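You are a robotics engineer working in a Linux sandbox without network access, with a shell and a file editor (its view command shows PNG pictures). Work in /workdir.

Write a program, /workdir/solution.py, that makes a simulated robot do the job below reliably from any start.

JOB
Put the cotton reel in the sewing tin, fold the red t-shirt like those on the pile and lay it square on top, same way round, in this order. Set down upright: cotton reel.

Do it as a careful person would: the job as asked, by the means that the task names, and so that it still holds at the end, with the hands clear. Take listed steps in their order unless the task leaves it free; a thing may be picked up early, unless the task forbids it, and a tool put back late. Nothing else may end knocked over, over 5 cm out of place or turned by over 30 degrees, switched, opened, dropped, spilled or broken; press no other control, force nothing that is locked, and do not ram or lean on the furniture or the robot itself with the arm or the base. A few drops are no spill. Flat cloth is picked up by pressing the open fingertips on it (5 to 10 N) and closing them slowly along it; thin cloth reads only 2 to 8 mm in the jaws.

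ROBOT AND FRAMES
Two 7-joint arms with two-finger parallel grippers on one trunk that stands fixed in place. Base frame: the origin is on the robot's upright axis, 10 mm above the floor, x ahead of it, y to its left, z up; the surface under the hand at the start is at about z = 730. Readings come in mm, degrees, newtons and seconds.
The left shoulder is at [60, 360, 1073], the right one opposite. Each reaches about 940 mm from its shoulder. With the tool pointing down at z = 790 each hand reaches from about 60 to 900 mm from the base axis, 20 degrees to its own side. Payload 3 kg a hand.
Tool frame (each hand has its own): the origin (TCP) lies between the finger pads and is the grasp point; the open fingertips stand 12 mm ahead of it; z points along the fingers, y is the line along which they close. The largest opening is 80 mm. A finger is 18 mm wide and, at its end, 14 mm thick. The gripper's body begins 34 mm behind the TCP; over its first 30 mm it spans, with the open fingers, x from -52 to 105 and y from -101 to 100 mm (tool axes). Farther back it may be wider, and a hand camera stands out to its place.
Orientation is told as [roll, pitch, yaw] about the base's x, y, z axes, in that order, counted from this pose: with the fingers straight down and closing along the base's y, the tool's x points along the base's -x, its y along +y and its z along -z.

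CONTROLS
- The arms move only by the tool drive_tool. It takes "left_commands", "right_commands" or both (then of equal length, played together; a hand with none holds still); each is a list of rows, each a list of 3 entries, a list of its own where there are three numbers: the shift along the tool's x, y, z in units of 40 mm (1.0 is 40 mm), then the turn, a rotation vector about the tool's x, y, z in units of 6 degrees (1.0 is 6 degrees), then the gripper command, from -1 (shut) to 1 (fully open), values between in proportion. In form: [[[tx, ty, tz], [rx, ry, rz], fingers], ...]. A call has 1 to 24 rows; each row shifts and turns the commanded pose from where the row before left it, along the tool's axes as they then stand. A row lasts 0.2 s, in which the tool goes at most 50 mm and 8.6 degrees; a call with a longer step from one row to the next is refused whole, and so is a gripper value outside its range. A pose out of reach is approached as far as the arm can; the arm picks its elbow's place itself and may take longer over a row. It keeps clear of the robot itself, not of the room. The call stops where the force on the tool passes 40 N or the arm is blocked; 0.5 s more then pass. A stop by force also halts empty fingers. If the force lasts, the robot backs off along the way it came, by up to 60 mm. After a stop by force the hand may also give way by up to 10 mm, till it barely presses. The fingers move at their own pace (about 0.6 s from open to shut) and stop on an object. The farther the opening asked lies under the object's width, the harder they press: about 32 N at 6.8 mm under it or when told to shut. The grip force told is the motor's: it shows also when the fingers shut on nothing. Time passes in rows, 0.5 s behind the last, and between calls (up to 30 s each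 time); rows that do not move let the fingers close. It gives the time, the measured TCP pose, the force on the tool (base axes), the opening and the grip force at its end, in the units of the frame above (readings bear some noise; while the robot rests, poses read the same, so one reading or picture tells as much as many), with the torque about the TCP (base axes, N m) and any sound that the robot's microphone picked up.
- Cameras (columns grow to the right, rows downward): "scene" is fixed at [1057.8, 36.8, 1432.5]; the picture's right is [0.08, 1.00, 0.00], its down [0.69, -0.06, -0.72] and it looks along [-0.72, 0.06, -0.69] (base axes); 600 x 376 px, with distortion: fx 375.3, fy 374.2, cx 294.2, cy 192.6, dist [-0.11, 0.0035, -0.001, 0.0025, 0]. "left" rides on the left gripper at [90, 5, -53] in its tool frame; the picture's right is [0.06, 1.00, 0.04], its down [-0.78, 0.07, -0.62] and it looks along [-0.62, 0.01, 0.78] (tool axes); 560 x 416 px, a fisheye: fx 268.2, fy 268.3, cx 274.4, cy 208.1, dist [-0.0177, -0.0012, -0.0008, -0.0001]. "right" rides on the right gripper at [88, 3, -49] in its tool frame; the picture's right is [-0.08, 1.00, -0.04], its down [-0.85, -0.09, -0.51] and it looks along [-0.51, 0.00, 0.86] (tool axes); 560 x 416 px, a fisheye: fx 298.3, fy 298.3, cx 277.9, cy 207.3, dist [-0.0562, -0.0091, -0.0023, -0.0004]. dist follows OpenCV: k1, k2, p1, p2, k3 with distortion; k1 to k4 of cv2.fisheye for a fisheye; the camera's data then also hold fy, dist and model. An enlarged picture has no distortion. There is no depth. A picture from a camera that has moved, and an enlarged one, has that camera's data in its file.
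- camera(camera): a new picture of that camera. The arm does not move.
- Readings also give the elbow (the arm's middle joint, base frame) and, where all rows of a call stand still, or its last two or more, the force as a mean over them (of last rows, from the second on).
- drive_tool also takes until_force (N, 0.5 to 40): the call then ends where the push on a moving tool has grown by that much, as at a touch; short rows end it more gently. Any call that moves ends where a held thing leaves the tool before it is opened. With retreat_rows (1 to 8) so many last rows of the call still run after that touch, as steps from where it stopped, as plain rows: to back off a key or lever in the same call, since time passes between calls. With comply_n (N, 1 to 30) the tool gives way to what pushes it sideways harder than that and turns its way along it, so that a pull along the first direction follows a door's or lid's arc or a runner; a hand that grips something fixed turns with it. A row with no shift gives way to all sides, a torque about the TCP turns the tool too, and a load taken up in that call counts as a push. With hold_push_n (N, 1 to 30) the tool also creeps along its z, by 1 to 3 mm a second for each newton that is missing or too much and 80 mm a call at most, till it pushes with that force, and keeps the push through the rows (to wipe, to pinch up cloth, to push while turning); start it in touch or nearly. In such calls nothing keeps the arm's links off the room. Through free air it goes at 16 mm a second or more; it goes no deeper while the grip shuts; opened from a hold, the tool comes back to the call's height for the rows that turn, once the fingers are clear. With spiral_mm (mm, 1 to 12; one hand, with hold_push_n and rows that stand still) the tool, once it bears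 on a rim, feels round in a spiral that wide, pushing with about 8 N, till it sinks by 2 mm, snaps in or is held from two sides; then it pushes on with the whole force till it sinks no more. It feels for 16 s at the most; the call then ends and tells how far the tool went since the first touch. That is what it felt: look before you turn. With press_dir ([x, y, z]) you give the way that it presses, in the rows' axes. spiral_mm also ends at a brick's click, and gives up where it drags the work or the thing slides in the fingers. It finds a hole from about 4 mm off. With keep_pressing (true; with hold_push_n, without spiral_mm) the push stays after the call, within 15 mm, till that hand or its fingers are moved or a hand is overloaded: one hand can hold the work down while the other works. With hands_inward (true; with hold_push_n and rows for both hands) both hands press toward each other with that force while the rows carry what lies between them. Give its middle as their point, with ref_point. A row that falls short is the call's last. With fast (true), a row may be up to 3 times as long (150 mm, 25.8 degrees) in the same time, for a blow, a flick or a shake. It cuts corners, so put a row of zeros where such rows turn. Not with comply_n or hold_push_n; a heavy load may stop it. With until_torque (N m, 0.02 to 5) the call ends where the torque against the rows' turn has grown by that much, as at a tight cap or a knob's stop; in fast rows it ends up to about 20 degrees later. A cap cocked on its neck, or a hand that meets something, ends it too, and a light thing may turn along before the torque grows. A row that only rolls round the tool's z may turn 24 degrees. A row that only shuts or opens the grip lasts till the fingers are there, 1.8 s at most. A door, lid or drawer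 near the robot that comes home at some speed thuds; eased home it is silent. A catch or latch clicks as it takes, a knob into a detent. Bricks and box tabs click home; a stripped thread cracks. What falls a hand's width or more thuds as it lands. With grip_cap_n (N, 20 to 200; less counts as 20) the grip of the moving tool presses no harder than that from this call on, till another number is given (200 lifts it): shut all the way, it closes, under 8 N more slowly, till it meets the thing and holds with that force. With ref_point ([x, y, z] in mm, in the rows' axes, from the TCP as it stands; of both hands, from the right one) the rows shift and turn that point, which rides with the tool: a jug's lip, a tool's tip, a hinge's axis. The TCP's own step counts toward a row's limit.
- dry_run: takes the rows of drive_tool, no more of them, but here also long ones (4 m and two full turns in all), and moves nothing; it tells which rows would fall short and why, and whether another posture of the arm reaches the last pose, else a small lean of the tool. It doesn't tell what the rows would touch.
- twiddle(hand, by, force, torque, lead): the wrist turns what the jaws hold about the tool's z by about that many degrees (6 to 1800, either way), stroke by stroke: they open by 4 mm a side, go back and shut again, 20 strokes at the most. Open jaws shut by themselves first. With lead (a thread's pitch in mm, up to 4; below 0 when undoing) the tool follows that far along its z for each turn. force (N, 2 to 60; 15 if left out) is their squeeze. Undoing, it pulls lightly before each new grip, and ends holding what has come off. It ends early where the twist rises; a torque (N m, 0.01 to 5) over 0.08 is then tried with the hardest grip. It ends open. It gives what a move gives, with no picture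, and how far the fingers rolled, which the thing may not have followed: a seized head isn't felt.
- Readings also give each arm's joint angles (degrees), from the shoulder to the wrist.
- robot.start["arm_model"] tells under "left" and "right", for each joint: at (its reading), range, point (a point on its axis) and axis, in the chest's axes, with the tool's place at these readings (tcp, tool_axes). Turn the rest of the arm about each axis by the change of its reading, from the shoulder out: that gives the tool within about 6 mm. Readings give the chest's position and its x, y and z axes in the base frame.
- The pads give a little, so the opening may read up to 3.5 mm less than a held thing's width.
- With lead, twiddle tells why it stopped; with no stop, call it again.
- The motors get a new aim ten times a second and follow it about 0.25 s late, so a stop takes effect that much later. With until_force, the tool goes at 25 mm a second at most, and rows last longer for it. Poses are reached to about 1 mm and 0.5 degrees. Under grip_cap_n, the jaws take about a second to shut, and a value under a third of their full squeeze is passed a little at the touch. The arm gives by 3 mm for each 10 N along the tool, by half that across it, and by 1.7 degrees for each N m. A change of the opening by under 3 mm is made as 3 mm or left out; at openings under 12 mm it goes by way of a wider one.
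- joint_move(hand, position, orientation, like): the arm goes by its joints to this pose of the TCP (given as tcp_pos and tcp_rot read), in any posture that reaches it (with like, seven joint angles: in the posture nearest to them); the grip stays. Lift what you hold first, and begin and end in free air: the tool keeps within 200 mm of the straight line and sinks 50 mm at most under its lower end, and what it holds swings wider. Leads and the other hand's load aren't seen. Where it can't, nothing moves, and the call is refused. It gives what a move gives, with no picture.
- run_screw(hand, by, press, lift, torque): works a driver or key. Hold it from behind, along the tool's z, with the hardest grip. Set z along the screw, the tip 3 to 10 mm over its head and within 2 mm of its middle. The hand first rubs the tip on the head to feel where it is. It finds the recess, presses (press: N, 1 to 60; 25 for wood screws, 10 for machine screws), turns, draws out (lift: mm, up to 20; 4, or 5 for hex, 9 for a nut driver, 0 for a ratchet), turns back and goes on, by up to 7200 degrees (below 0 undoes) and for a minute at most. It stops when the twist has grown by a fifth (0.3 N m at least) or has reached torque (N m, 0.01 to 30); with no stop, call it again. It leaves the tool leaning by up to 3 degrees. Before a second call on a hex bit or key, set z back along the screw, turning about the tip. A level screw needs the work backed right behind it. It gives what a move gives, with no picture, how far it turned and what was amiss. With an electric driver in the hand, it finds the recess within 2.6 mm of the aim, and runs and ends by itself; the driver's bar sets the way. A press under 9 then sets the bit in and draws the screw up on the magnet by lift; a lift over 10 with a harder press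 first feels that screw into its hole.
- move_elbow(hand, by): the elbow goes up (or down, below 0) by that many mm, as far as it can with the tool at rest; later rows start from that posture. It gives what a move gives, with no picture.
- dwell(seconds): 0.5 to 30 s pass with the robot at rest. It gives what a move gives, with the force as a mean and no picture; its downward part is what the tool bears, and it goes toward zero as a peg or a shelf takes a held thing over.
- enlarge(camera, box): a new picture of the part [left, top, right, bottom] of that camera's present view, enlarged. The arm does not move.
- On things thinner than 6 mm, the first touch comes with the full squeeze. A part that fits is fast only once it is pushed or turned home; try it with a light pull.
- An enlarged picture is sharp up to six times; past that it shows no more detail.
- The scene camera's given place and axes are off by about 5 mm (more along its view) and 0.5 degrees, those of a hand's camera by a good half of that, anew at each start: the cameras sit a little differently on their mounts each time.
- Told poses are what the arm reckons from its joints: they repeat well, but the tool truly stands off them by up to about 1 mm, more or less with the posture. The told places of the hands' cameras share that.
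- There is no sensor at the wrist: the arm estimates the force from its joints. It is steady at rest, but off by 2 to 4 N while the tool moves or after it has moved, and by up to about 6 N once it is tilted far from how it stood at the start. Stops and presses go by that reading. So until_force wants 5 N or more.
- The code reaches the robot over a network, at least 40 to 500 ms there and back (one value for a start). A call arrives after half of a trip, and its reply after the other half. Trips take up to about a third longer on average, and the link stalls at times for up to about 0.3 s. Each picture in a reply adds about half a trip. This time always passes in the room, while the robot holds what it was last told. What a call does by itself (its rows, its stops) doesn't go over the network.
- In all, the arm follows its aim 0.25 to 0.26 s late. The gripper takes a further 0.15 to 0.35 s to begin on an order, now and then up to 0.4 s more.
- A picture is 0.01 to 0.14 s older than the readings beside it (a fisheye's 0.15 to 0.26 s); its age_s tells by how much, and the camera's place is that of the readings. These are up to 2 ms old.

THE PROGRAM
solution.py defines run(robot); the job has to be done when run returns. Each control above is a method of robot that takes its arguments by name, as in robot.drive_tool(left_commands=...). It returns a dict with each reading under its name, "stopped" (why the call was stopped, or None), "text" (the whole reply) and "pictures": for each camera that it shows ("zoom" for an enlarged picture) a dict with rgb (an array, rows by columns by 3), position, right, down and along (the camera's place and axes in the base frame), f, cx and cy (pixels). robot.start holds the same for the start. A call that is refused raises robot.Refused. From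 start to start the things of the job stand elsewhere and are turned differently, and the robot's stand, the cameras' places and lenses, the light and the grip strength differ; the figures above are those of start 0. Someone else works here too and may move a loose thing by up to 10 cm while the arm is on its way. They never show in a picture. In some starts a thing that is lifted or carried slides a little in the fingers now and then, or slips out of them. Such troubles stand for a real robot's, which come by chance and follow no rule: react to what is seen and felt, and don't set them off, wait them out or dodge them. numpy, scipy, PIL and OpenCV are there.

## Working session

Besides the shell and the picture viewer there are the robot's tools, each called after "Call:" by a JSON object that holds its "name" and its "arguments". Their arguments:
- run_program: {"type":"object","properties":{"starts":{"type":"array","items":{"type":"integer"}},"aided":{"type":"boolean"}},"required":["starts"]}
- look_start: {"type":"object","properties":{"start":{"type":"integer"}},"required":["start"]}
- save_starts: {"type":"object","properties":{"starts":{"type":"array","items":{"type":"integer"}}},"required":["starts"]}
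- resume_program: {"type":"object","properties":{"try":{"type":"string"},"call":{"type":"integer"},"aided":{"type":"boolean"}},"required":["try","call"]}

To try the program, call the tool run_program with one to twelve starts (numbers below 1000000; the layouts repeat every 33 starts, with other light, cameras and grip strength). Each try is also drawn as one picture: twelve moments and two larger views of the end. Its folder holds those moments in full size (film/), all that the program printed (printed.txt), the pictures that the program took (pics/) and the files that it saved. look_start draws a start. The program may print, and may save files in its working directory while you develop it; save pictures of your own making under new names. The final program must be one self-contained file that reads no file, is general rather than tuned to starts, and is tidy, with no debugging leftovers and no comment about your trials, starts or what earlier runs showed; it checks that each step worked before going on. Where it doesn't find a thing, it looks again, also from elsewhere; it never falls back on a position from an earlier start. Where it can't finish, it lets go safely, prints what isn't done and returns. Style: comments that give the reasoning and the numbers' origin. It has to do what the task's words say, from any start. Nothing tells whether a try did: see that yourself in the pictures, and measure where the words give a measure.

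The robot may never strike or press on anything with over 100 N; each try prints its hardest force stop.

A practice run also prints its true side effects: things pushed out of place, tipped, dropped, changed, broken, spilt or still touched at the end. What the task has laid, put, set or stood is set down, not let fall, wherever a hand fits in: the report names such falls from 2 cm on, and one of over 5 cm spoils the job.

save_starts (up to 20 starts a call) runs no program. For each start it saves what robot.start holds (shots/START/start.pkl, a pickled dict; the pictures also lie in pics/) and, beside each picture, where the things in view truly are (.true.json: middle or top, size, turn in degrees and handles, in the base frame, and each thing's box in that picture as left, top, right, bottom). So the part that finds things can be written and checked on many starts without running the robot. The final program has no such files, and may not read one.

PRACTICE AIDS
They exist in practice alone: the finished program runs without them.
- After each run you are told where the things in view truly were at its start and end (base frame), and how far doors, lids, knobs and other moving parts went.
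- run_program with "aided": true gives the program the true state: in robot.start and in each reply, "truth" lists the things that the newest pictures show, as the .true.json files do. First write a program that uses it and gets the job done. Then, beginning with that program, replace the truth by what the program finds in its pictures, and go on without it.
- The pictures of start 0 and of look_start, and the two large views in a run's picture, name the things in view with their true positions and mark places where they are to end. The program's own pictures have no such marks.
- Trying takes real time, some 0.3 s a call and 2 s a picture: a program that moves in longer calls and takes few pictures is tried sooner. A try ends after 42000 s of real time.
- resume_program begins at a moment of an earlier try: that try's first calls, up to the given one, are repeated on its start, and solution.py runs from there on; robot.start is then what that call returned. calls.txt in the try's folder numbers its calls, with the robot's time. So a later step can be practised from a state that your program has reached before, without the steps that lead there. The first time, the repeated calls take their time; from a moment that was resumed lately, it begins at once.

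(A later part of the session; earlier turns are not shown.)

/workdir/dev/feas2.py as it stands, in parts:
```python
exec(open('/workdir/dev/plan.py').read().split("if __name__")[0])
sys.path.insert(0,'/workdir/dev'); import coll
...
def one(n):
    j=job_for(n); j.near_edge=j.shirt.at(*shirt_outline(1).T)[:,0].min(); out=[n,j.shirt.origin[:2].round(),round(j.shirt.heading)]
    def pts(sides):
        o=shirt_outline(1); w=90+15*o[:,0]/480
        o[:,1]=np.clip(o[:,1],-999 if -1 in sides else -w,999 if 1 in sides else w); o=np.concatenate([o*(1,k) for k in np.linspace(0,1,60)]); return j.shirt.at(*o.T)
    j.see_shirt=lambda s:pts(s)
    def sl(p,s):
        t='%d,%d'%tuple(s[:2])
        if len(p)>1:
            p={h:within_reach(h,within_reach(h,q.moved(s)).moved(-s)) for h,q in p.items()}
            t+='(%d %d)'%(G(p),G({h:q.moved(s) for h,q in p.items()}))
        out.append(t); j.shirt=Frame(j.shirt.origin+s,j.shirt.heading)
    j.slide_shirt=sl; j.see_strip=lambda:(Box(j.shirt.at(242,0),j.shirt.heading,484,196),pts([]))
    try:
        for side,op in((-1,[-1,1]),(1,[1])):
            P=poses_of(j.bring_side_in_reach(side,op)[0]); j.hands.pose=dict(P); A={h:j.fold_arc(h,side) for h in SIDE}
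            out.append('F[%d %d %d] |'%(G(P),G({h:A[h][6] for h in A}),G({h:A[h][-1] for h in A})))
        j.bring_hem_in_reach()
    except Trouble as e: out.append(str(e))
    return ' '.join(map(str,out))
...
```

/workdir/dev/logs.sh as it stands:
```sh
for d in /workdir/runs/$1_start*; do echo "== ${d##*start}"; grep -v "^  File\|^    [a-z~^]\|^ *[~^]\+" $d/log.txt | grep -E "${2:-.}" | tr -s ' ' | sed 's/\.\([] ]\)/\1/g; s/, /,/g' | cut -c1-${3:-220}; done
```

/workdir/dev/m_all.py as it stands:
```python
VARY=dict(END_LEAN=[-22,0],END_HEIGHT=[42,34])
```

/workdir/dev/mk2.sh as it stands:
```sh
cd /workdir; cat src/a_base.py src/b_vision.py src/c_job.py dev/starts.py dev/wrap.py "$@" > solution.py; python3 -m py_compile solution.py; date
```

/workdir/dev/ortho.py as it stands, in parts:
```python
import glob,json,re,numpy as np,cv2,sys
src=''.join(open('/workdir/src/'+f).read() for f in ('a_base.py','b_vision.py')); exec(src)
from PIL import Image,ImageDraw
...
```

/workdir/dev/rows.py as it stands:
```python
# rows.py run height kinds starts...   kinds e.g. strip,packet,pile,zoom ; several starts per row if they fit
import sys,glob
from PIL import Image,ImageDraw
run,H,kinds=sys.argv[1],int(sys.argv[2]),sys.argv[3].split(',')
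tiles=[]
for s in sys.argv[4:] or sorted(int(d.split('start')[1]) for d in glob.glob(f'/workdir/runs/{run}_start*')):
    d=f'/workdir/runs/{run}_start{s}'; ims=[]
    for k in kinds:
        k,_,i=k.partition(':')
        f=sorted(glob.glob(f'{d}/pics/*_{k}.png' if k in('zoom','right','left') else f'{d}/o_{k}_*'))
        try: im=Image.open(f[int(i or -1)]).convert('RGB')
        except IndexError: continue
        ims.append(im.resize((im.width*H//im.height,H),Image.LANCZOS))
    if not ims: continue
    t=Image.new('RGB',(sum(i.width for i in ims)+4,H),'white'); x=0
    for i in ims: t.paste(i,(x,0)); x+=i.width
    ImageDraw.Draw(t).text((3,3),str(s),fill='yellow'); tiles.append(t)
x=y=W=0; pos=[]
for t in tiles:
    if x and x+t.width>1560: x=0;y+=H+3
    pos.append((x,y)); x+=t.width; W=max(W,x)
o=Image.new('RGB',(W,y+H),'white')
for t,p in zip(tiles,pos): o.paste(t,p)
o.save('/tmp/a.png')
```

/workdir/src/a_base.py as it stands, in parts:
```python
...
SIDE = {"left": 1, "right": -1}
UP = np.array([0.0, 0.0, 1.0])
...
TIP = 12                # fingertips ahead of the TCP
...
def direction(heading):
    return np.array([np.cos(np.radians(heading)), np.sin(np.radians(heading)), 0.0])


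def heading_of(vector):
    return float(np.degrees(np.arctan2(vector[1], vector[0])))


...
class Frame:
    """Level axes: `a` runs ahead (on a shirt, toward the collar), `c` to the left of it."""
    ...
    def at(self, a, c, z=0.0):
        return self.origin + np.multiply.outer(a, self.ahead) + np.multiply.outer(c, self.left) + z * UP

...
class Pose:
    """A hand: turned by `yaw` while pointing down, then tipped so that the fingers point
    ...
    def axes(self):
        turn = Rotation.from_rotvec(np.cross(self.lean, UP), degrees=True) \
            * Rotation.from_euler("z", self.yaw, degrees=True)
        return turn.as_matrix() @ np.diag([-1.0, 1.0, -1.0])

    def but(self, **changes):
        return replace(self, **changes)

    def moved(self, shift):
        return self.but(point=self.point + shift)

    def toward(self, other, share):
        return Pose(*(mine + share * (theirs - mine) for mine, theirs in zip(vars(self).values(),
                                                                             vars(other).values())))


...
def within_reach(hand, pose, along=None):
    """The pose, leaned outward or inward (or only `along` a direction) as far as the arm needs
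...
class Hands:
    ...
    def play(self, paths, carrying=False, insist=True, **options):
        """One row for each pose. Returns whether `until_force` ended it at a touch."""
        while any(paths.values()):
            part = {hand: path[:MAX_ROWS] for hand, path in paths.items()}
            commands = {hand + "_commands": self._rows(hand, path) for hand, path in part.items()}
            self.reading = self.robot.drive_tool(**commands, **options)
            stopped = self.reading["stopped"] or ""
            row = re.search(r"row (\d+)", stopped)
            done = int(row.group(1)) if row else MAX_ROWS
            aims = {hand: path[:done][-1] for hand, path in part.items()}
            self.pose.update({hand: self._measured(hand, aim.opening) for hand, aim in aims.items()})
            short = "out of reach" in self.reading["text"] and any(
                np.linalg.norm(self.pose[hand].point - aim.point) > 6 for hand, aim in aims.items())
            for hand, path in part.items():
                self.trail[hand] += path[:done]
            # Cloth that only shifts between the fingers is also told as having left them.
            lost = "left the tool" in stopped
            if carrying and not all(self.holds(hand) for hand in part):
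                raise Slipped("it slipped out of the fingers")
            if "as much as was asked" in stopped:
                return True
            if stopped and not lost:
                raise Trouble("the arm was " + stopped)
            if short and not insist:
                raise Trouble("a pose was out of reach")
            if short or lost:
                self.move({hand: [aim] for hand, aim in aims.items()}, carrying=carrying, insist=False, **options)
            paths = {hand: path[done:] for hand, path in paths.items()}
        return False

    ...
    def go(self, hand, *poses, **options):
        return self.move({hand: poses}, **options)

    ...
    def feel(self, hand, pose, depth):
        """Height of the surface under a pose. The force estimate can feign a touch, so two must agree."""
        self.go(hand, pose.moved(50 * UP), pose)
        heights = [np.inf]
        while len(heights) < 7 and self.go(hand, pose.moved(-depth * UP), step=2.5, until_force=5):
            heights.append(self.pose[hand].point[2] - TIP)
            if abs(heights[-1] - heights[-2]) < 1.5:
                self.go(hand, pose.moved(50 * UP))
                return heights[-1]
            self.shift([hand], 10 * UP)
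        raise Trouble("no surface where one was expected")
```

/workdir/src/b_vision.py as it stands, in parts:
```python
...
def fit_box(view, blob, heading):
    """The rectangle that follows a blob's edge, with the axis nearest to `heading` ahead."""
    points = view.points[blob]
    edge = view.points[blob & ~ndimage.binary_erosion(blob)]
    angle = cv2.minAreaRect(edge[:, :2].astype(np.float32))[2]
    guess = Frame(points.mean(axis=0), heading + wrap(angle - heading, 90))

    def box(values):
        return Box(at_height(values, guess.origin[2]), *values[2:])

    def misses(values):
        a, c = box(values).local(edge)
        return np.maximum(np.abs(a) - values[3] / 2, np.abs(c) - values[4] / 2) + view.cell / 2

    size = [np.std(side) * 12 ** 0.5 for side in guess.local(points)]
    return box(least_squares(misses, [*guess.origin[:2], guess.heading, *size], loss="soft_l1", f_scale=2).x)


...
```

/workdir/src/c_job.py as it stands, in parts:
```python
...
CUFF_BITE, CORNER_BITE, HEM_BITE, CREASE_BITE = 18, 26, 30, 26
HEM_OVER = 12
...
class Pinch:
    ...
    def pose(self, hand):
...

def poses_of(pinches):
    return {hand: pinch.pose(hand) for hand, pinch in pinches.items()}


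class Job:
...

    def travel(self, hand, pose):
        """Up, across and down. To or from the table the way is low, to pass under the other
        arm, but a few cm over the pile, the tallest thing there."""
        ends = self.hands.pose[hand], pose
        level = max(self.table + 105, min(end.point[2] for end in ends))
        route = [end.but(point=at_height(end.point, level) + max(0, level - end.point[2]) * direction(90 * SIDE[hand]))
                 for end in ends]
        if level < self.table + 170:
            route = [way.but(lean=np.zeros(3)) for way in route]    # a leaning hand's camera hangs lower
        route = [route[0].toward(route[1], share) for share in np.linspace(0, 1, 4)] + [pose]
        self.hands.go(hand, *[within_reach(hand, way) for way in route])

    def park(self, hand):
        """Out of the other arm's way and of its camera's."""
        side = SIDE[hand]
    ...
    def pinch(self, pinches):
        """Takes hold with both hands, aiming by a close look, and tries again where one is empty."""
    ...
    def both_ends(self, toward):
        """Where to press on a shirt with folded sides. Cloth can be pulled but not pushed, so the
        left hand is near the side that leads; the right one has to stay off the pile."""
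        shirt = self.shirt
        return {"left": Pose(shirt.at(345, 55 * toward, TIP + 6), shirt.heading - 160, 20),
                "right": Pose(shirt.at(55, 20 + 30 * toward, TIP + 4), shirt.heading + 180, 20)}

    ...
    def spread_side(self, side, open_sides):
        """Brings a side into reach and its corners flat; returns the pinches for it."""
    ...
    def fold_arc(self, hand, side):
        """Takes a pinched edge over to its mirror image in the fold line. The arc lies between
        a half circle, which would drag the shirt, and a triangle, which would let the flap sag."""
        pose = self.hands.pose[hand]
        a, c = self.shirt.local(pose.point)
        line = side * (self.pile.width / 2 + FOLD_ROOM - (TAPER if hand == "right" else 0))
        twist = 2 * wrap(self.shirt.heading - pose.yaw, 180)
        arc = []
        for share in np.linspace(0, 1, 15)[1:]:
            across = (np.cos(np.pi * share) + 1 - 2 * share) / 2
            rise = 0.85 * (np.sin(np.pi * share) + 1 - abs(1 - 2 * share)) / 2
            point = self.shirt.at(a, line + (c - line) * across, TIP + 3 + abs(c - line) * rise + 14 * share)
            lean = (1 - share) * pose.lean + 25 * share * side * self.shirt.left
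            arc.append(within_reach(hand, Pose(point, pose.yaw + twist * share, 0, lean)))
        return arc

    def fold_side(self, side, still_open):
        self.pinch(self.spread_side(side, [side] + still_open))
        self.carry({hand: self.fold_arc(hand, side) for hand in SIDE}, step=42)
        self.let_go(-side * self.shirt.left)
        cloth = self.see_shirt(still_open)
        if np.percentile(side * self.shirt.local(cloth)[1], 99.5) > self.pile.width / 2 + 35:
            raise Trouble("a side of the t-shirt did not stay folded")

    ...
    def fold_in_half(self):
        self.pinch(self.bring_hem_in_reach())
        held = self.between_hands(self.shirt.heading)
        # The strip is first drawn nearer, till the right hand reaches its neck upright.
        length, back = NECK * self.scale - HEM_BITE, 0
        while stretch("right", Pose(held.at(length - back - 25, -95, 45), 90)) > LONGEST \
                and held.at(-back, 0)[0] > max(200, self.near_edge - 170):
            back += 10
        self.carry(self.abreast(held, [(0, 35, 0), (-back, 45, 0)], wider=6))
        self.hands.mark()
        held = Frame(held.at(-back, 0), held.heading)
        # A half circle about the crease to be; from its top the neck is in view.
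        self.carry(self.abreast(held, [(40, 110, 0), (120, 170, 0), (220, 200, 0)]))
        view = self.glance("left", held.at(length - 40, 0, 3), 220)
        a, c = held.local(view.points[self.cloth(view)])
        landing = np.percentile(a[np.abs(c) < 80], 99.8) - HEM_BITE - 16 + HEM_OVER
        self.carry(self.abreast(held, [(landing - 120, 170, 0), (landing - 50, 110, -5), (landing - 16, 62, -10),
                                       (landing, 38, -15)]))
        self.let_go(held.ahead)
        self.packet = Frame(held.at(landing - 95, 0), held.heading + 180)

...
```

View /tmp/a.png

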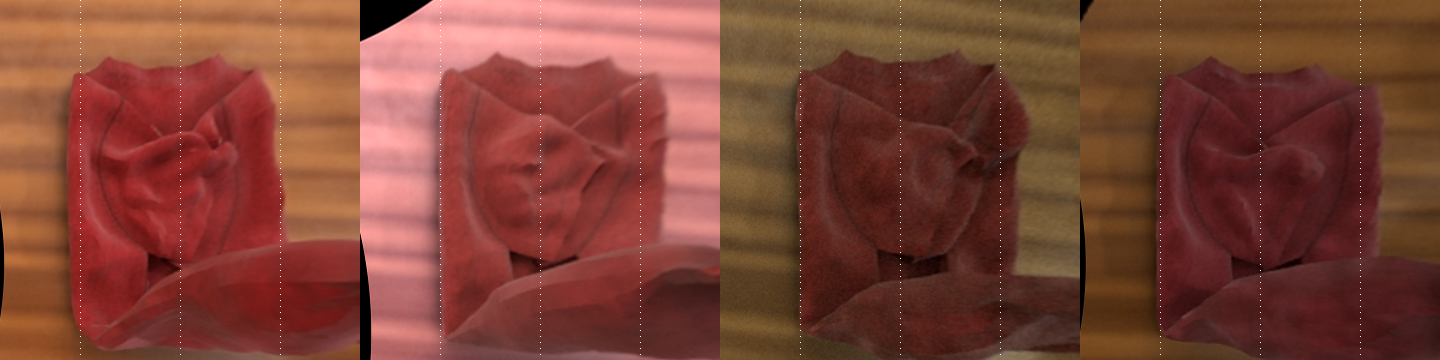

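```bash
cd /workdir && cat > /tmp/e.py <<'EOF'
import sys; sys.path.insert(0,'/workdir/dev'); from ed import *
fn('c_job.py','travel','''
    def travel(self, hand, pose):
        """Up, across and down: a few cm over the pile, the tallest thing there, and no
        higher, to pass under the other arm. A hand rises and sinks on its own side."""
        route = [self.hands.pose[hand], pose]
        if np.linalg.norm((pose.point - route[0].point)[:2]) > 40:
            rises = [max(0, self.table + 105 - end.point[2]) for end in route]
            route = [end.moved(rise * (UP + direction(90 * SIDE[hand]))) for end, rise in zip(route, rises)]
            # A leaning hand's camera hangs lower.
            route = [way.but(lean=np.zeros(3)) if way.point[2] < self.table + 170 and way.axes()[2, 0] < 0 else way
                     for way in route]
        route = [route[0].toward(route[1], share) for share in np.linspace(0, 1, 4)] + [pose]
        self.hands.go(hand, *[within_reach(hand, way) for way in route])
''')
sub('c_job.py','''def poses_of(pinches):''','''def ducked(pose):
    """The right hand under the left arm. It leans so that its top, 300 over the fingers,
    keeps to x = 330, where that arm's elbow arches highest."""
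    return pose.but(lean=np.array([np.clip(np.degrees((pose.point[0] - 330) / 300), -15, 22), pose.lean[1], 0]))


def poses_of(pinches):''',
'''        return {"left": Pose(shirt.at(345, 55 * toward, TIP + 6), shirt.heading - 160, 20),
                "right": Pose(shirt.at(55, 20 + 30 * toward, TIP + 4), shirt.heading + 180, 20)}''',
'''        return {"right": ducked(Pose(shirt.at(55, 20 + 30 * toward, TIP + 4), shirt.heading + 180, 20)),
                "left": Pose(shirt.at(345, 55 * toward, TIP + 6), shirt.heading - 160, 20)}''',
'''            arc.append(within_reach(hand, Pose(point, pose.yaw + twist * share, 0, lean)))
        return arc''','''            arc.append(Pose(point, pose.yaw + twist * share, 0, lean))
        return [within_reach(hand, ducked(way) if hand == "right" else way) for way in arc]''',
'''        self.pinch(self.spread_side(side, [side] + still_open))
''','''        pinches = self.spread_side(side, [side] + still_open)
        # The right hand goes first: the left forearm then bars its way.
        self.pinch({"right": pinches["right"]})
        self.hands.go("right", within_reach("right", ducked(self.hands.pose["right"].moved(6 * UP))))
        self.pinch({"left": pinches["left"]})
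''',
'''        landing = np.percentile(a[np.abs(c) < 80], 99.8) - HEM_BITE - 16 + HEM_OVER
''','''        collar = np.percentile(a[np.abs(c) < 80], 99.8)
        # Seen aslant, the thickness of the far side puts the chest's middle 4 too far right.
        held = Frame(held.origin, held.heading + heading_of((collar - 85, c[np.abs(a - collar + 85) < 45].mean() + 4)))
        landing = collar - HEM_BITE - 16 + HEM_OVER
''')
sub('a_base.py','''            if "as much as was asked" in stopped:''','''            if "as much as was asked" in stopped or ("until_force" in options and "force" in stopped):''',
'''step=2.5, until_force=5):
            heights''','''step=2, until_force=5):
            heights''')
sub('b_vision.py','loss="soft_l1", f_scale=2).x)','loss="soft_l1", f_scale=5).x)')
sub('/workdir/dev/feas2.py',"j.hands.pose=dict(P);","j.hands.pose=dict(P); P['right']=within_reach('right',ducked(P['right']));")
EOF
python3 /tmp/e.py; OMP_NUM_THREADS=1 python3 dev/feas2.py | cut -d']' -f1 --complement | paste - - 
```

```text
 1 0,50 F[75 122 96] | 0,-150(119 116) F[119 134 75] |	 5 F[103 112 96] | 0,-110(108 109) F[83 130 82] |
 15 F[118 134 96] | 0,-150(121 127) F[107 164 92] | 0,20(130 128)	 -10 -9,20 F[81 102 105] | -30,-220(108 90) F[100 97 48] | 0,70(107 112)
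 12 0,40 F[123 121 77] | 0,-190(113 123) F[92 149 86] | 30,50(121 116)	 8 F[84 123 126] | 0,-150(114 109) F[146 151 77] | 0,40(122 120)
 3 F[105 118 76] | 0,-190(119 113) F[108 145 87] | 10,60(118 116)	 -5 F[50 92 97] | 0,-90(92 66) F[92 87 49] |
 0 F[87 108 105] | 0,-60(107 104) F[88 128 79] |	 13 F[112 128 97] | 0,-180(119 125) F[111 167 88] | 0,30(127 125)
 -11 0,80 F[64 88 67] | -30,-200(83 59) F[67 72 30] |	 -7 0,20 F[64 100 110] | 0,-80(106 98) F[117 114 67] |
 3 -19,90 F[64 109 113] | F[94 140 88] |	 16 F[124 77 34] | 79,-180(81 93) F[64 117 122] | 60,100(122 99)
 7 -9,40 F[70 107 114] | 0,-220(96 74) F[132 123 67] | 0,70(117 115)	 -4 0,20 F[59 101 111] | F[87 127 76] |
 8 F[111 68 33] | 39,-190(75 93) F[61 97 100] | 60,60(120 92)	 -8 F[54 99 106] | -10,-70(103 105) F[115 113 65] |
 4 0,30 F[102 62 26] | 59,-190(70 78) F[64 102 90] | 60,20(115 89)	 -2 0,20 F[70 99 88] | -10,-200(88 69) F[93 89 45] | 0,50(90 96)
 10 10,100 F[114 70 32] | 49,-210(79 93) F[69 116 102] | 40,30(121 108)	 -3 F[82 107 108] | 0,-70(108 103) F[92 127 81] |
 2 0,70 F[87 111 99] | F[61 90 96] | 29,-50(106 91)	 -1 -9,50 F[70 105 112] | 0,-30(108 106) F[93 131 85] |
 14 F[126 121 82] | 0,-180(113 126) F[88 151 92] | 50,80(126 111)	 4 F[71 109 114] | F[85 131 104] |
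 -11 0,20 F[63 86 67] | -40,-190(86 67) F[79 81 34] | 0,40(91 97)	 18 F[91 132 102] | 0,-230(113 128) F[139 191 96] | 0,90(129 123)
 -5 F[78 105 109] | 0,-90(109 100) F[107 125 79] |	 -8 -9,80 F[65 106 106] | -10,-140(100 99) F[112 109 59] |
 -2 0,40 F[95 112 77] | 0,-130(114 105) F[88 131 80] |	 12 0,30 F[121 121 85] | 0,-190(116 125) F[100 156 86] | 20,60(127 123)
 -1 0,80 F[86 110 108] | 0,-60(109 105) F[88 133 79] |	
```

```bash
cd /workdir && echo "VARY=dict(END_LEAN=[-22,-10],END_HEIGHT=[42])" > dev/m_all.py && bash dev/mk2.sh dev/m_all.py
```

```text
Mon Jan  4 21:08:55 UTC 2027
```

Call:
{"name": "run_program", "arguments": {"starts": [102,106,109,110,116,118,125,105,112,115,117,119], "aided": true}}

```text
start 102: the program ran to its end; ended at 119 s after 78 calls; force stops 0; side effects: cotton reel was let fall 3 cm into its place; picture: runs/032_start102/film.png
truly, at the start (base frame, mm): cotton reel middle [422.0, 16.0, 772.0], turned 18.0 degrees; sewing tin top [813.0, -153.0, 754.0], turned 2.0 degrees; red t-shirt middle [687.0, 285.0, 752.0], its own corners (two of the hem, then the upper outer ends) [[399.0, 152.0, 751.0], [465.0, 511.0, 752.0], [862.0, 532.0, 752.0], [763.0, -8.0, 752.0]], the middle of its top edge [908.0, 244.0, 751.0], 100% lying open; folded red t-shirt middle [425.0, -160.0, 802.0], turned -105.0 degrees; folded red t-shirt middle [422.0, -160.0, 781.0], turned -104.0 degrees; folded red t-shirt middle [426.0, -169.0, 760.0], turned -107.0 degrees; sewing tin middle [813.0, -153.0, 774.0], turned 2.0 degrees
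truly, at the end (base frame, mm): cotton reel middle [469.0, -4.0, 767.0], turned 66.0 degrees; sewing tin top [813.0, -153.0, 754.0], turned 2.0 degrees; red t-shirt middle [687.0, 285.0, 752.0], its own corners (two of the hem, then the upper outer ends) [[399.0, 152.0, 751.0], [465.0, 511.0, 752.0], [862.0, 532.0, 752.0], [763.0, -8.0, 752.0]], the middle of its top edge [908.0, 244.0, 751.0], 100% lying open
Not done: put the cotton reel in the sewing tin; fold the t-shirt; lay it square on the pile. Reason: the cotton reel was not found.

start 106: the program ran to its end; ended at 417 s after 233 calls; force stops 0; side effects: none; picture: runs/032_start106/film.png
truly, at the start (base frame, mm): cotton reel middle [479.0, -124.0, 767.0], turned -3.0 degrees; sewing tin top [658.0, -310.0, 748.0], turned -9.0 degrees; red t-shirt middle [684.0, 193.0, 746.0], its own corners (two of the hem, then the upper outer ends) [[409.0, 34.0, 746.0], [441.0, 397.0, 747.0], [834.0, 455.0, 747.0], [786.0, -92.0, 747.0]], the middle of its top edge [907.0, 173.0, 746.0], 100% lying open; sewing tin middle [658.0, -310.0, 771.0], turned -9.0 degrees; folded red t-shirt middle [411.0, -299.0, 796.0], turned -99.0 degrees; folded red t-shirt middle [413.0, -297.0, 775.0], turned -98.0 degrees; folded red t-shirt middle [416.0, -305.0, 754.0], turned -101.0 degrees
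truly, at the end (base frame, mm): cotton reel middle [658.0, -312.0, 771.0], turned -3.0 degrees; sewing tin top [658.0, -310.0, 748.0], turned -9.0 degrees; red t-shirt middle [402.0, -300.0, 818.0], its own corners (two of the hem, then the upper outer ends) [[520.0, -270.0, 815.0], [498.0, -391.0, 813.0], [452.0, -291.0, 814.0], [445.0, -323.0, 826.0]], the middle of its top edge [520.0, -331.0, 808.0], 29% lying open; sewing tin middle [658.0, -310.0, 771.0], turned -9.0 degrees; folded red t-shirt middle [411.0, -299.0, 796.0], turned -99.0 degrees; folded red t-shirt middle [413.0, -297.0, 775.0], turned -98.0 degrees; folded red t-shirt middle [416.0, -305.0, 754.0], turned -101.0 degrees
Done: the reel stands in the tin and the folded t-shirt lies on the pile.

start 109: the program ran to its end; ended at 467 s after 229 calls; force stops 0; side effects: none; picture: runs/032_start109/film.png
truly, at the start (base frame, mm): cotton reel middle [349.0, 73.0, 761.0], turned 79.0 degrees; sewing tin top [689.0, -197.0, 739.0], turned 4.0 degrees; red t-shirt middle [711.0, 185.0, 738.0], its own corners (two of the hem, then the upper outer ends) [[422.0, 53.0, 737.0], [489.0, 411.0, 738.0], [886.0, 432.0, 738.0], [786.0, -108.0, 738.0]], the middle of its top edge [931.0, 144.0, 737.0], 100% lying open; sewing tin middle [689.0, -197.0, 760.0], turned 4.0 degrees; folded red t-shirt middle [425.0, -250.0, 787.0], turned -101.0 degrees; folded red t-shirt middle [427.0, -248.0, 766.0], turned -100.0 degrees; folded red t-shirt middle [430.0, -256.0, 746.0], turned -102.0 degrees
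truly, at the end (base frame, mm): cotton reel middle [690.0, -200.0, 765.0], turned 78.0 degrees; sewing tin top [689.0, -197.0, 739.0], turned 4.0 degrees; red t-shirt middle [416.0, -249.0, 810.0], its own corners (two of the hem, then the upper outer ends) [[524.0, -202.0, 801.0], [503.0, -340.0, 804.0], [484.0, -241.0, 809.0], [462.0, -285.0, 809.0]], the middle of its top edge [542.0, -271.0, 799.0], 30% lying open; folded red t-shirt middle [425.0, -250.0, 787.0], turned -101.0 degrees; folded red t-shirt middle [427.0, -248.0, 766.0], turned -100.0 degrees; folded red t-shirt middle [430.0, -256.0, 746.0], turned -102.0 degrees; sewing tin middle [689.0, -197.0, 760.0], turned 4.0 degrees
Done: the reel stands in the tin and the folded t-shirt lies on the pile.

start 110: the program ran to its end; ended at 500 s after 239 calls; force stops 0; side effects: none; picture: runs/032_start110/film.png
truly, at the start (base frame, mm): cotton reel middle [490.0, -30.0, 770.0], turned 4.0 degrees; sewing tin top [733.0, -248.0, 750.0], turned -58.0 degrees; red t-shirt middle [641.0, 174.0, 749.0], its own corners (two of the hem, then the upper outer ends) [[362.0, 22.0, 748.0], [405.0, 383.0, 748.0], [801.0, 428.0, 748.0], [696.0, -1.0, 779.0]], the middle of its top edge [862.0, 143.0, 748.0], 100% lying open; folded red t-shirt middle [401.0, -245.0, 798.0], turned -97.0 degrees; sewing tin middle [733.0, -248.0, 770.0], turned -58.0 degrees; folded red t-shirt middle [402.0, -241.0, 777.0], turned -96.0 degrees; folded red t-shirt middle [408.0, -249.0, 756.0], turned -98.0 degrees
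truly, at the end (base frame, mm): cotton reel middle [734.0, -247.0, 774.0], turned 4.0 degrees; sewing tin top [733.0, -248.0, 750.0], turned -58.0 degrees; red t-shirt middle [387.0, -244.0, 820.0], its own corners (two of the hem, then the upper outer ends) [[497.0, -208.0, 813.0], [489.0, -330.0, 814.0], [443.0, -230.0, 818.0], [423.0, -284.0, 826.0]], the middle of its top edge [511.0, -261.0, 810.0], 30% lying open; sewing tin middle [733.0, -248.0, 770.0], turned -58.0 degrees; folded red t-shirt middle [401.0, -245.0, 798.0], turned -97.0 degrees; folded red t-shirt middle [402.0, -241.0, 777.0], turned -96.0 degrees; folded red t-shirt middle [408.0, -249.0, 756.0], turned -98.0 degrees
Done: the reel stands in the tin and the folded t-shirt lies on the pile.

start 116: the program ran to its end; ended at 450 s after 227 calls; force stops 0; side effects: none; picture: runs/032_start116/film.png
truly, at the start (base frame, mm): cotton reel middle [445.0, -20.0, 768.0], turned -9.0 degrees; sewing tin top [795.0, -255.0, 748.0], turned 37.0 degrees; red t-shirt middle [650.0, 170.0, 747.0], its own corners (two of the hem, then the upper outer ends) [[369.0, 27.0, 746.0], [419.0, 387.0, 746.0], [801.0, 305.0, 769.0], [741.0, -114.0, 746.0]], the middle of its top edge [871.0, 145.0, 746.0], 100% lying open; folded red t-shirt middle [416.0, -234.0, 796.0], turned -100.0 degrees; folded red t-shirt middle [417.0, -232.0, 775.0], turned -99.0 degrees; folded red t-shirt middle [419.0, -240.0, 755.0], turned -101.0 degrees; sewing tin middle [795.0, -255.0, 768.0], turned 37.0 degrees
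truly, at the end (base frame, mm): cotton reel middle [795.0, -258.0, 772.0], turned -10.0 degrees; sewing tin top [795.0, -255.0, 748.0], turned 37.0 degrees; red t-shirt middle [405.0, -240.0, 819.0], its own corners (two of the hem, then the upper outer ends) [[519.0, -215.0, 816.0], [502.0, -314.0, 817.0], [455.0, -221.0, 811.0], [441.0, -288.0, 824.0]], the middle of its top edge [521.0, -271.0, 809.0], 29% lying open; folded red t-shirt middle [415.0, -234.0, 796.0], turned -100.0 degrees; sewing tin middle [795.0, -255.0, 768.0], turned 37.0 degrees; folded red t-shirt middle [417.0, -232.0, 775.0], turned -99.0 degrees; folded red t-shirt middle [419.0, -240.0, 755.0], turned -101.0 degrees
Done: the reel stands in the tin and the folded t-shirt lies on the pile.

start 118: the program ran to its end; ended at 435 s after 228 calls; force stops 0; side effects: none; picture: runs/032_start118/film.png
truly, at the start (base frame, mm): cotton reel middle [502.0, -13.0, 755.0], turned -24.0 degrees; sewing tin top [744.0, -137.0, 735.0], turned -14.0 degrees; red t-shirt middle [711.0, 290.0, 733.0], its own corners (two of the hem, then the upper outer ends) [[445.0, 116.0, 732.0], [457.0, 481.0, 733.0], [846.0, 561.0, 733.0], [829.0, 12.0, 733.0]], the middle of its top edge [934.0, 283.0, 732.0], 100% lying open; folded red t-shirt middle [464.0, -189.0, 782.0], turned -103.0 degrees; folded red t-shirt middle [461.0, -190.0, 761.0], turned -101.0 degrees; folded red t-shirt middle [466.0, -199.0, 741.0], turned -104.0 degrees; sewing tin middle [744.0, -137.0, 756.0], turned -14.0 degrees
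truly, at the end (base frame, mm): cotton reel middle [744.0, -137.0, 759.0], turned -23.0 degrees; sewing tin top [744.0, -137.0, 735.0], turned -14.0 degrees; red t-shirt middle [452.0, -191.0, 805.0], its own corners (two of the hem, then the upper outer ends) [[573.0, -160.0, 803.0], [540.0, -273.0, 803.0], [509.0, -173.0, 803.0], [493.0, -243.0, 809.0]], the middle of its top edge [574.0, -219.0, 794.0], 29% lying open; folded red t-shirt middle [464.0, -189.0, 782.0], turned -103.0 degrees; folded red t-shirt middle [461.0, -190.0, 761.0], turned -101.0 degrees; folded red t-shirt middle [466.0, -199.0, 741.0], turned -104.0 degrees; sewing tin middle [744.0, -137.0, 756.0], turned -14.0 degrees
Done: the reel stands in the tin and the folded t-shirt lies on the pile.

start 125: the program ran to its end; ended at 509 s after 238 calls; force stops 0; side effects: none; picture: runs/032_start125/film.png
truly, at the start (base frame, mm): cotton reel middle [418.0, -45.0, 767.0], turned 1.0 degrees; sewing tin top [737.0, -197.0, 746.0], turned -55.0 degrees; red t-shirt middle [710.0, 240.0, 744.0], its own corners (two of the hem, then the upper outer ends) [[420.0, 111.0, 743.0], [489.0, 469.0, 744.0], [887.0, 485.0, 744.0], [782.0, -53.0, 744.0]], the middle of its top edge [929.0, 198.0, 743.0], 100% lying open; folded red t-shirt middle [446.0, -209.0, 793.0], turned -107.0 degrees; folded red t-shirt middle [443.0, -211.0, 772.0], turned -106.0 degrees; folded red t-shirt middle [447.0, -220.0, 752.0], turned -108.0 degrees; sewing tin middle [737.0, -197.0, 768.0], turned -55.0 degrees
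truly, at the end (base frame, mm): cotton reel middle [737.0, -198.0, 771.0], turned 2.0 degrees; sewing tin top [737.0, -197.0, 746.0], turned -55.0 degrees; red t-shirt middle [437.0, -207.0, 816.0], its own corners (two of the hem, then the upper outer ends) [[562.0, -186.0, 811.0], [520.0, -310.0, 814.0], [499.0, -194.0, 811.0], [455.0, -265.0, 822.0]], the middle of its top edge [552.0, -238.0, 805.0], 29% lying open; folded red t-shirt middle [446.0, -209.0, 793.0], turned -107.0 degrees; folded red t-shirt middle [443.0, -211.0, 772.0], turned -106.0 degrees; folded red t-shirt middle [447.0, -220.0, 752.0], turned -108.0 degrees; sewing tin middle [737.0, -197.0, 768.0], turned -55.0 degrees
Done: the reel stands in the tin and the folded t-shirt lies on the pile.

start 105: the program ran to its end; ended at 432 s after 236 calls; force stops 0; side effects: none; picture: runs/032_start105/film.png
truly, at the start (base frame, mm): cotton reel middle [370.0, 37.0, 755.0], turned 116.0 degrees; sewing tin top [780.0, -132.0, 735.0], turned -8.0 degrees; red t-shirt middle [615.0, 328.0, 733.0], its own corners (two of the hem, then the upper outer ends) [[366.0, 131.0, 733.0], [346.0, 496.0, 734.0], [727.0, 609.0, 734.0], [757.0, 61.0, 734.0]], the middle of its top edge [839.0, 340.0, 733.0], 100% lying open; folded red t-shirt middle [425.0, -155.0, 783.0], turned -90.0 degrees; folded red t-shirt middle [423.0, -154.0, 762.0], turned -88.0 degrees; folded red t-shirt middle [428.0, -162.0, 741.0], turned -91.0 degrees; sewing tin middle [780.0, -132.0, 755.0], turned -8.0 degrees
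truly, at the end (base frame, mm): cotton reel middle [782.0, -137.0, 758.0], turned 116.0 degrees; sewing tin top [780.0, -132.0, 735.0], turned -8.0 degrees; red t-shirt middle [417.0, -153.0, 805.0], its own corners (two of the hem, then the upper outer ends) [[529.0, -80.0, 801.0], [522.0, -226.0, 808.0], [471.0, -121.0, 799.0], [451.0, -187.0, 806.0]], the middle of its top edge [539.0, -156.0, 795.0], 30% lying open; folded red t-shirt middle [425.0, -155.0, 783.0], turned -90.0 degrees; folded red t-shirt middle [428.0, -162.0, 741.0], turned -91.0 degrees; folded red t-shirt middle [423.0, -154.0, 762.0], turned -88.0 degrees; sewing tin middle [780.0, -132.0, 755.0], turned -8.0 degrees
Done: the reel stands in the tin and the folded t-shirt lies on the pile.

start 112: the program ran to its end; ended at 478 s after 242 calls; force stops 0; side effects: none; picture: runs/032_start112/film.png
truly, at the start (base frame, mm): cotton reel middle [302.0, 31.0, 773.0], turned 27.0 degrees; sewing tin top [666.0, -46.0, 752.0], turned 41.0 degrees; red t-shirt middle [510.0, 371.0, 750.0], its own corners (two of the hem, then the upper outer ends) [[310.0, 125.0, 750.0], [210.0, 476.0, 750.0], [557.0, 670.0, 751.0], [707.0, 142.0, 751.0]], the middle of its top edge [725.0, 433.0, 750.0], 100% lying open; folded red t-shirt middle [438.0, -116.0, 800.0], turned -82.0 degrees; folded red t-shirt middle [438.0, -115.0, 779.0], turned -81.0 degrees; folded red t-shirt middle [443.0, -122.0, 758.0], turned -84.0 degrees; sewing tin middle [666.0, -46.0, 772.0], turned 41.0 degrees
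truly, at the end (base frame, mm): cotton reel middle [666.0, -47.0, 777.0], turned 27.0 degrees; sewing tin top [666.0, -46.0, 752.0], turned 41.0 degrees; red t-shirt middle [417.0, -116.0, 824.0], its own corners (two of the hem, then the upper outer ends) [[520.0, -50.0, 818.0], [521.0, -167.0, 831.0], [457.0, -70.0, 825.0], [461.0, -158.0, 838.0]], the middle of its top edge [541.0, -94.0, 813.0], 28% lying open; folded red t-shirt middle [438.0, -116.0, 800.0], turned -82.0 degrees; folded red t-shirt middle [438.0, -115.0, 779.0], turned -81.0 degrees; folded red t-shirt middle [443.0, -122.0, 758.0], turned -84.0 degrees
Not done: lay it square on the pile. Reason: the t-shirt lies 26 mm off an edge of the pile.

start 115: the program ran to its end; ended at 480 s after 232 calls; force stops 0; side effects: none; picture: runs/032_start115/film.png
truly, at the start (base frame, mm): cotton reel middle [423.0, 63.0, 763.0], turned -25.0 degrees; sewing tin top [723.0, -38.0, 742.0], turned -11.0 degrees; red t-shirt middle [536.0, 382.0, 740.0], its own corners (two of the hem, then the upper outer ends) [[303.0, 165.0, 739.0], [254.0, 527.0, 740.0], [624.0, 671.0, 740.0], [699.0, 127.0, 740.0]], the middle of its top edge [758.0, 412.0, 739.0], 100% lying open; folded red t-shirt middle [437.0, -120.0, 789.0], turned -80.0 degrees; folded red t-shirt middle [438.0, -116.0, 768.0], turned -79.0 degrees; folded red t-shirt middle [445.0, -123.0, 748.0], turned -82.0 degrees
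truly, at the end (base frame, mm): cotton reel middle [723.0, -39.0, 767.0], turned -25.0 degrees; sewing tin top [723.0, -38.0, 742.0], turned -11.0 degrees; red t-shirt middle [431.0, -120.0, 813.0], its own corners (two of the hem, then the upper outer ends) [[520.0, -35.0, 807.0], [543.0, -146.0, 810.0], [481.0, -79.0, 807.0], [489.0, -145.0, 817.0]], the middle of its top edge [551.0, -102.0, 801.0], 29% lying open; folded red t-shirt middle [437.0, -120.0, 789.0], turned -80.0 degrees; folded red t-shirt middle [438.0, -116.0, 768.0], turned -79.0 degrees; folded red t-shirt middle [445.0, -123.0, 748.0], turned -82.0 degrees
Done: the reel stands in the tin and the folded t-shirt lies on the pile.

start 117: the program ran to its end; ended at 477 s after 247 calls; force stops 0; side effects: none; picture: runs/032_start117/film.png
truly, at the start (base frame, mm): cotton reel middle [282.0, 42.0, 773.0], turned 14.0 degrees; sewing tin top [659.0, -83.0, 754.0], turned 46.0 degrees; red t-shirt middle [515.0, 330.0, 752.0], its own corners (two of the hem, then the upper outer ends) [[269.0, 129.0, 751.0], [242.0, 493.0, 752.0], [621.0, 614.0, 752.0], [662.0, 66.0, 752.0]], the middle of its top edge [738.0, 347.0, 751.0], 100% lying open; sewing tin middle [659.0, -83.0, 775.0], turned 46.0 degrees; folded red t-shirt middle [387.0, -170.0, 801.0], turned -89.0 degrees; folded red t-shirt middle [384.0, -170.0, 781.0], turned -88.0 degrees; folded red t-shirt middle [391.0, -178.0, 760.0], turned -91.0 degrees
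truly, at the end (base frame, mm): cotton reel middle [660.0, -85.0, 777.0], turned 14.0 degrees; sewing tin top [659.0, -83.0, 754.0], turned 46.0 degrees; red t-shirt middle [382.0, -177.0, 822.0], its own corners (two of the hem, then the upper outer ends) [[496.0, -94.0, 821.0], [484.0, -234.0, 819.0], [445.0, -169.0, 819.0], [445.0, -202.0, 830.0]], the middle of its top edge [505.0, -177.0, 813.0], 30% lying open; folded red t-shirt middle [387.0, -170.0, 801.0], turned -89.0 degrees; folded red t-shirt middle [391.0, -178.0, 760.0], turned -91.0 degrees; folded red t-shirt middle [384.0, -170.0, 781.0], turned -88.0 degrees; sewing tin middle [659.0, -83.0, 775.0], turned 46.0 degrees
Done: the reel stands in the tin and the folded t-shirt lies on the pile.

start 119: the program ran to its end; ended at 603 s after 265 calls; force stops 1, the hardest at 40 N; side effects: none; picture: runs/032_start119/film.png
truly, at the start (base frame, mm): cotton reel middle [426.0, -7.0, 770.0], turned 21.0 degrees; sewing tin top [631.0, -43.0, 749.0], turned 6.0 degrees; red t-shirt middle [525.0, 283.0, 747.0], its own corners (two of the hem, then the upper outer ends) [[301.0, 58.0, 747.0], [237.0, 417.0, 748.0], [602.0, 576.0, 748.0], [698.0, 35.0, 748.0]], the middle of its top edge [745.0, 322.0, 746.0], 100% lying open; folded red t-shirt middle [417.0, -181.0, 797.0], turned -84.0 degrees; folded red t-shirt middle [417.0, -180.0, 776.0], turned -83.0 degrees; folded red t-shirt middle [421.0, -187.0, 755.0], turned -85.0 degrees; sewing tin middle [631.0, -43.0, 769.0], turned 6.0 degrees
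truly, at the end (base frame, mm): cotton reel middle [632.0, -49.0, 774.0], turned 21.0 degrees; sewing tin top [631.0, -43.0, 749.0], turned 6.0 degrees; red t-shirt middle [402.0, -183.0, 820.0], its own corners (two of the hem, then the upper outer ends) [[476.0, -96.0, 809.0], [511.0, -214.0, 817.0], [455.0, -162.0, 823.0], [456.0, -178.0, 830.0]], the middle of its top edge [528.0, -172.0, 809.0], 28% lying open; folded red t-shirt middle [417.0, -181.0, 797.0], turned -84.0 degrees; folded red t-shirt middle [417.0, -180.0, 776.0], turned -83.0 degrees; folded red t-shirt middle [421.0, -187.0, 755.0], turned -85.0 degrees
Done: the reel stands in the tin and the folded t-shirt lies on the pile.
```

```bash
cd /workdir && bash dev/logs.sh 032 '^P |TROUBLE|STOP|SHORT|MISS|FAIL| END|stroke' 200 | sed 's/own \[\[.*\]\] neck/neck/'; python3 dev/rows.py 032 200 strip,packet,pile,zoom 106 109 110 116 118 125 105 112 115 117 119
```

```text
== 102
P END_LEAN=-10 END_HEIGHT=42
 #53 STOP in row 4 (right hand): the held thing left the tool; the commanded pose is now the measured 
 TROUBLE it slipped out of the fingers ['<module>','stow_reel','carry_reel']
 TROUBLE the cotton reel was not found ['<module>','stow_reel','search']
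== 105
P END_LEAN=-22 END_HEIGHT=42
 END neck [114,-1,2] cor [[-117,102],[-118,-97],[104,-114],[103,113]] top 31
== 106
P END_LEAN=-10 END_HEIGHT=42
 END neck [113,-15,2] cor [[109,100],[-104,108],[-121,-98],[95,-123]] top 31
== 109
P END_LEAN=-10 END_HEIGHT=42
 #203 SHORT r (row 15: the arm would meet the other arm; short by 5.0 mm and 0.0 degrees) [ 26 52 -15 81 12 58 -106] [ 21 53 14 79 -5 55 -32]
 END neck [119,2,1] cor [[110,106],[-116,99],[-116,-99],[108,-112]] top 32
== 110
P END_LEAN=-10 END_HEIGHT=42
#68-71 t140 stroke_out left [ 14 -68 0]
 END neck [111,-2,2] cor [[99,112],[-123,101],[-119,-101],[105,-107]] top 32
== 112
P END_LEAN=-22 END_HEIGHT=42
 END neck [105,7,3] cor [[99,101],[-120,104],[-128,-90],[101,-95]] top 39
 TROUBLE the t-shirt lies 26 mm off an edge of the pile ['<module>','lay_on_pile','check_pile']
== 115
P END_LEAN=-10 END_HEIGHT=42
 END neck [115,-2,1] cor [[95,119],[-111,97],[-115,-94],[114,-106]] top 36
== 116
P END_LEAN=-10 END_HEIGHT=42
#98-101 t200 stroke_out left [19 83 0]
 END neck [111,-18,3] cor [[107,95],[-113,97],[-123,-94],[102,-122]] top 33
== 117
P END_LEAN=-22 END_HEIGHT=42
 END neck [118,-9,1] cor [[-109,99],[-122,-104],[97,-129],[113,102]] top 30
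== 118
P END_LEAN=-22 END_HEIGHT=42
 END neck [114,-4,1] cor [[-120,90],[-124,-96],[100,-119],[105,106]] top 34
== 119
P END_LEAN=-22 END_HEIGHT=42
 #161 STOP in row 6 (left hand): the force on the tool passed its limit at 40 N (the readings are from 
 TROUBLE the arm was stopped in row 6 (left hand): the force on the tool passed its limit at 40 N (the readin ['fold_in_half','pinch','close_on']
 END neck [111,-3,2] cor [[-118,96],[-122,-99],[104,-107],[106,91]] top 38
== 125
P END_LEAN=-22 END_HEIGHT=42
 END neck [110,3,2] cor [[-115,104],[-119,-93],[103,-110],[113,96]] top 34
```

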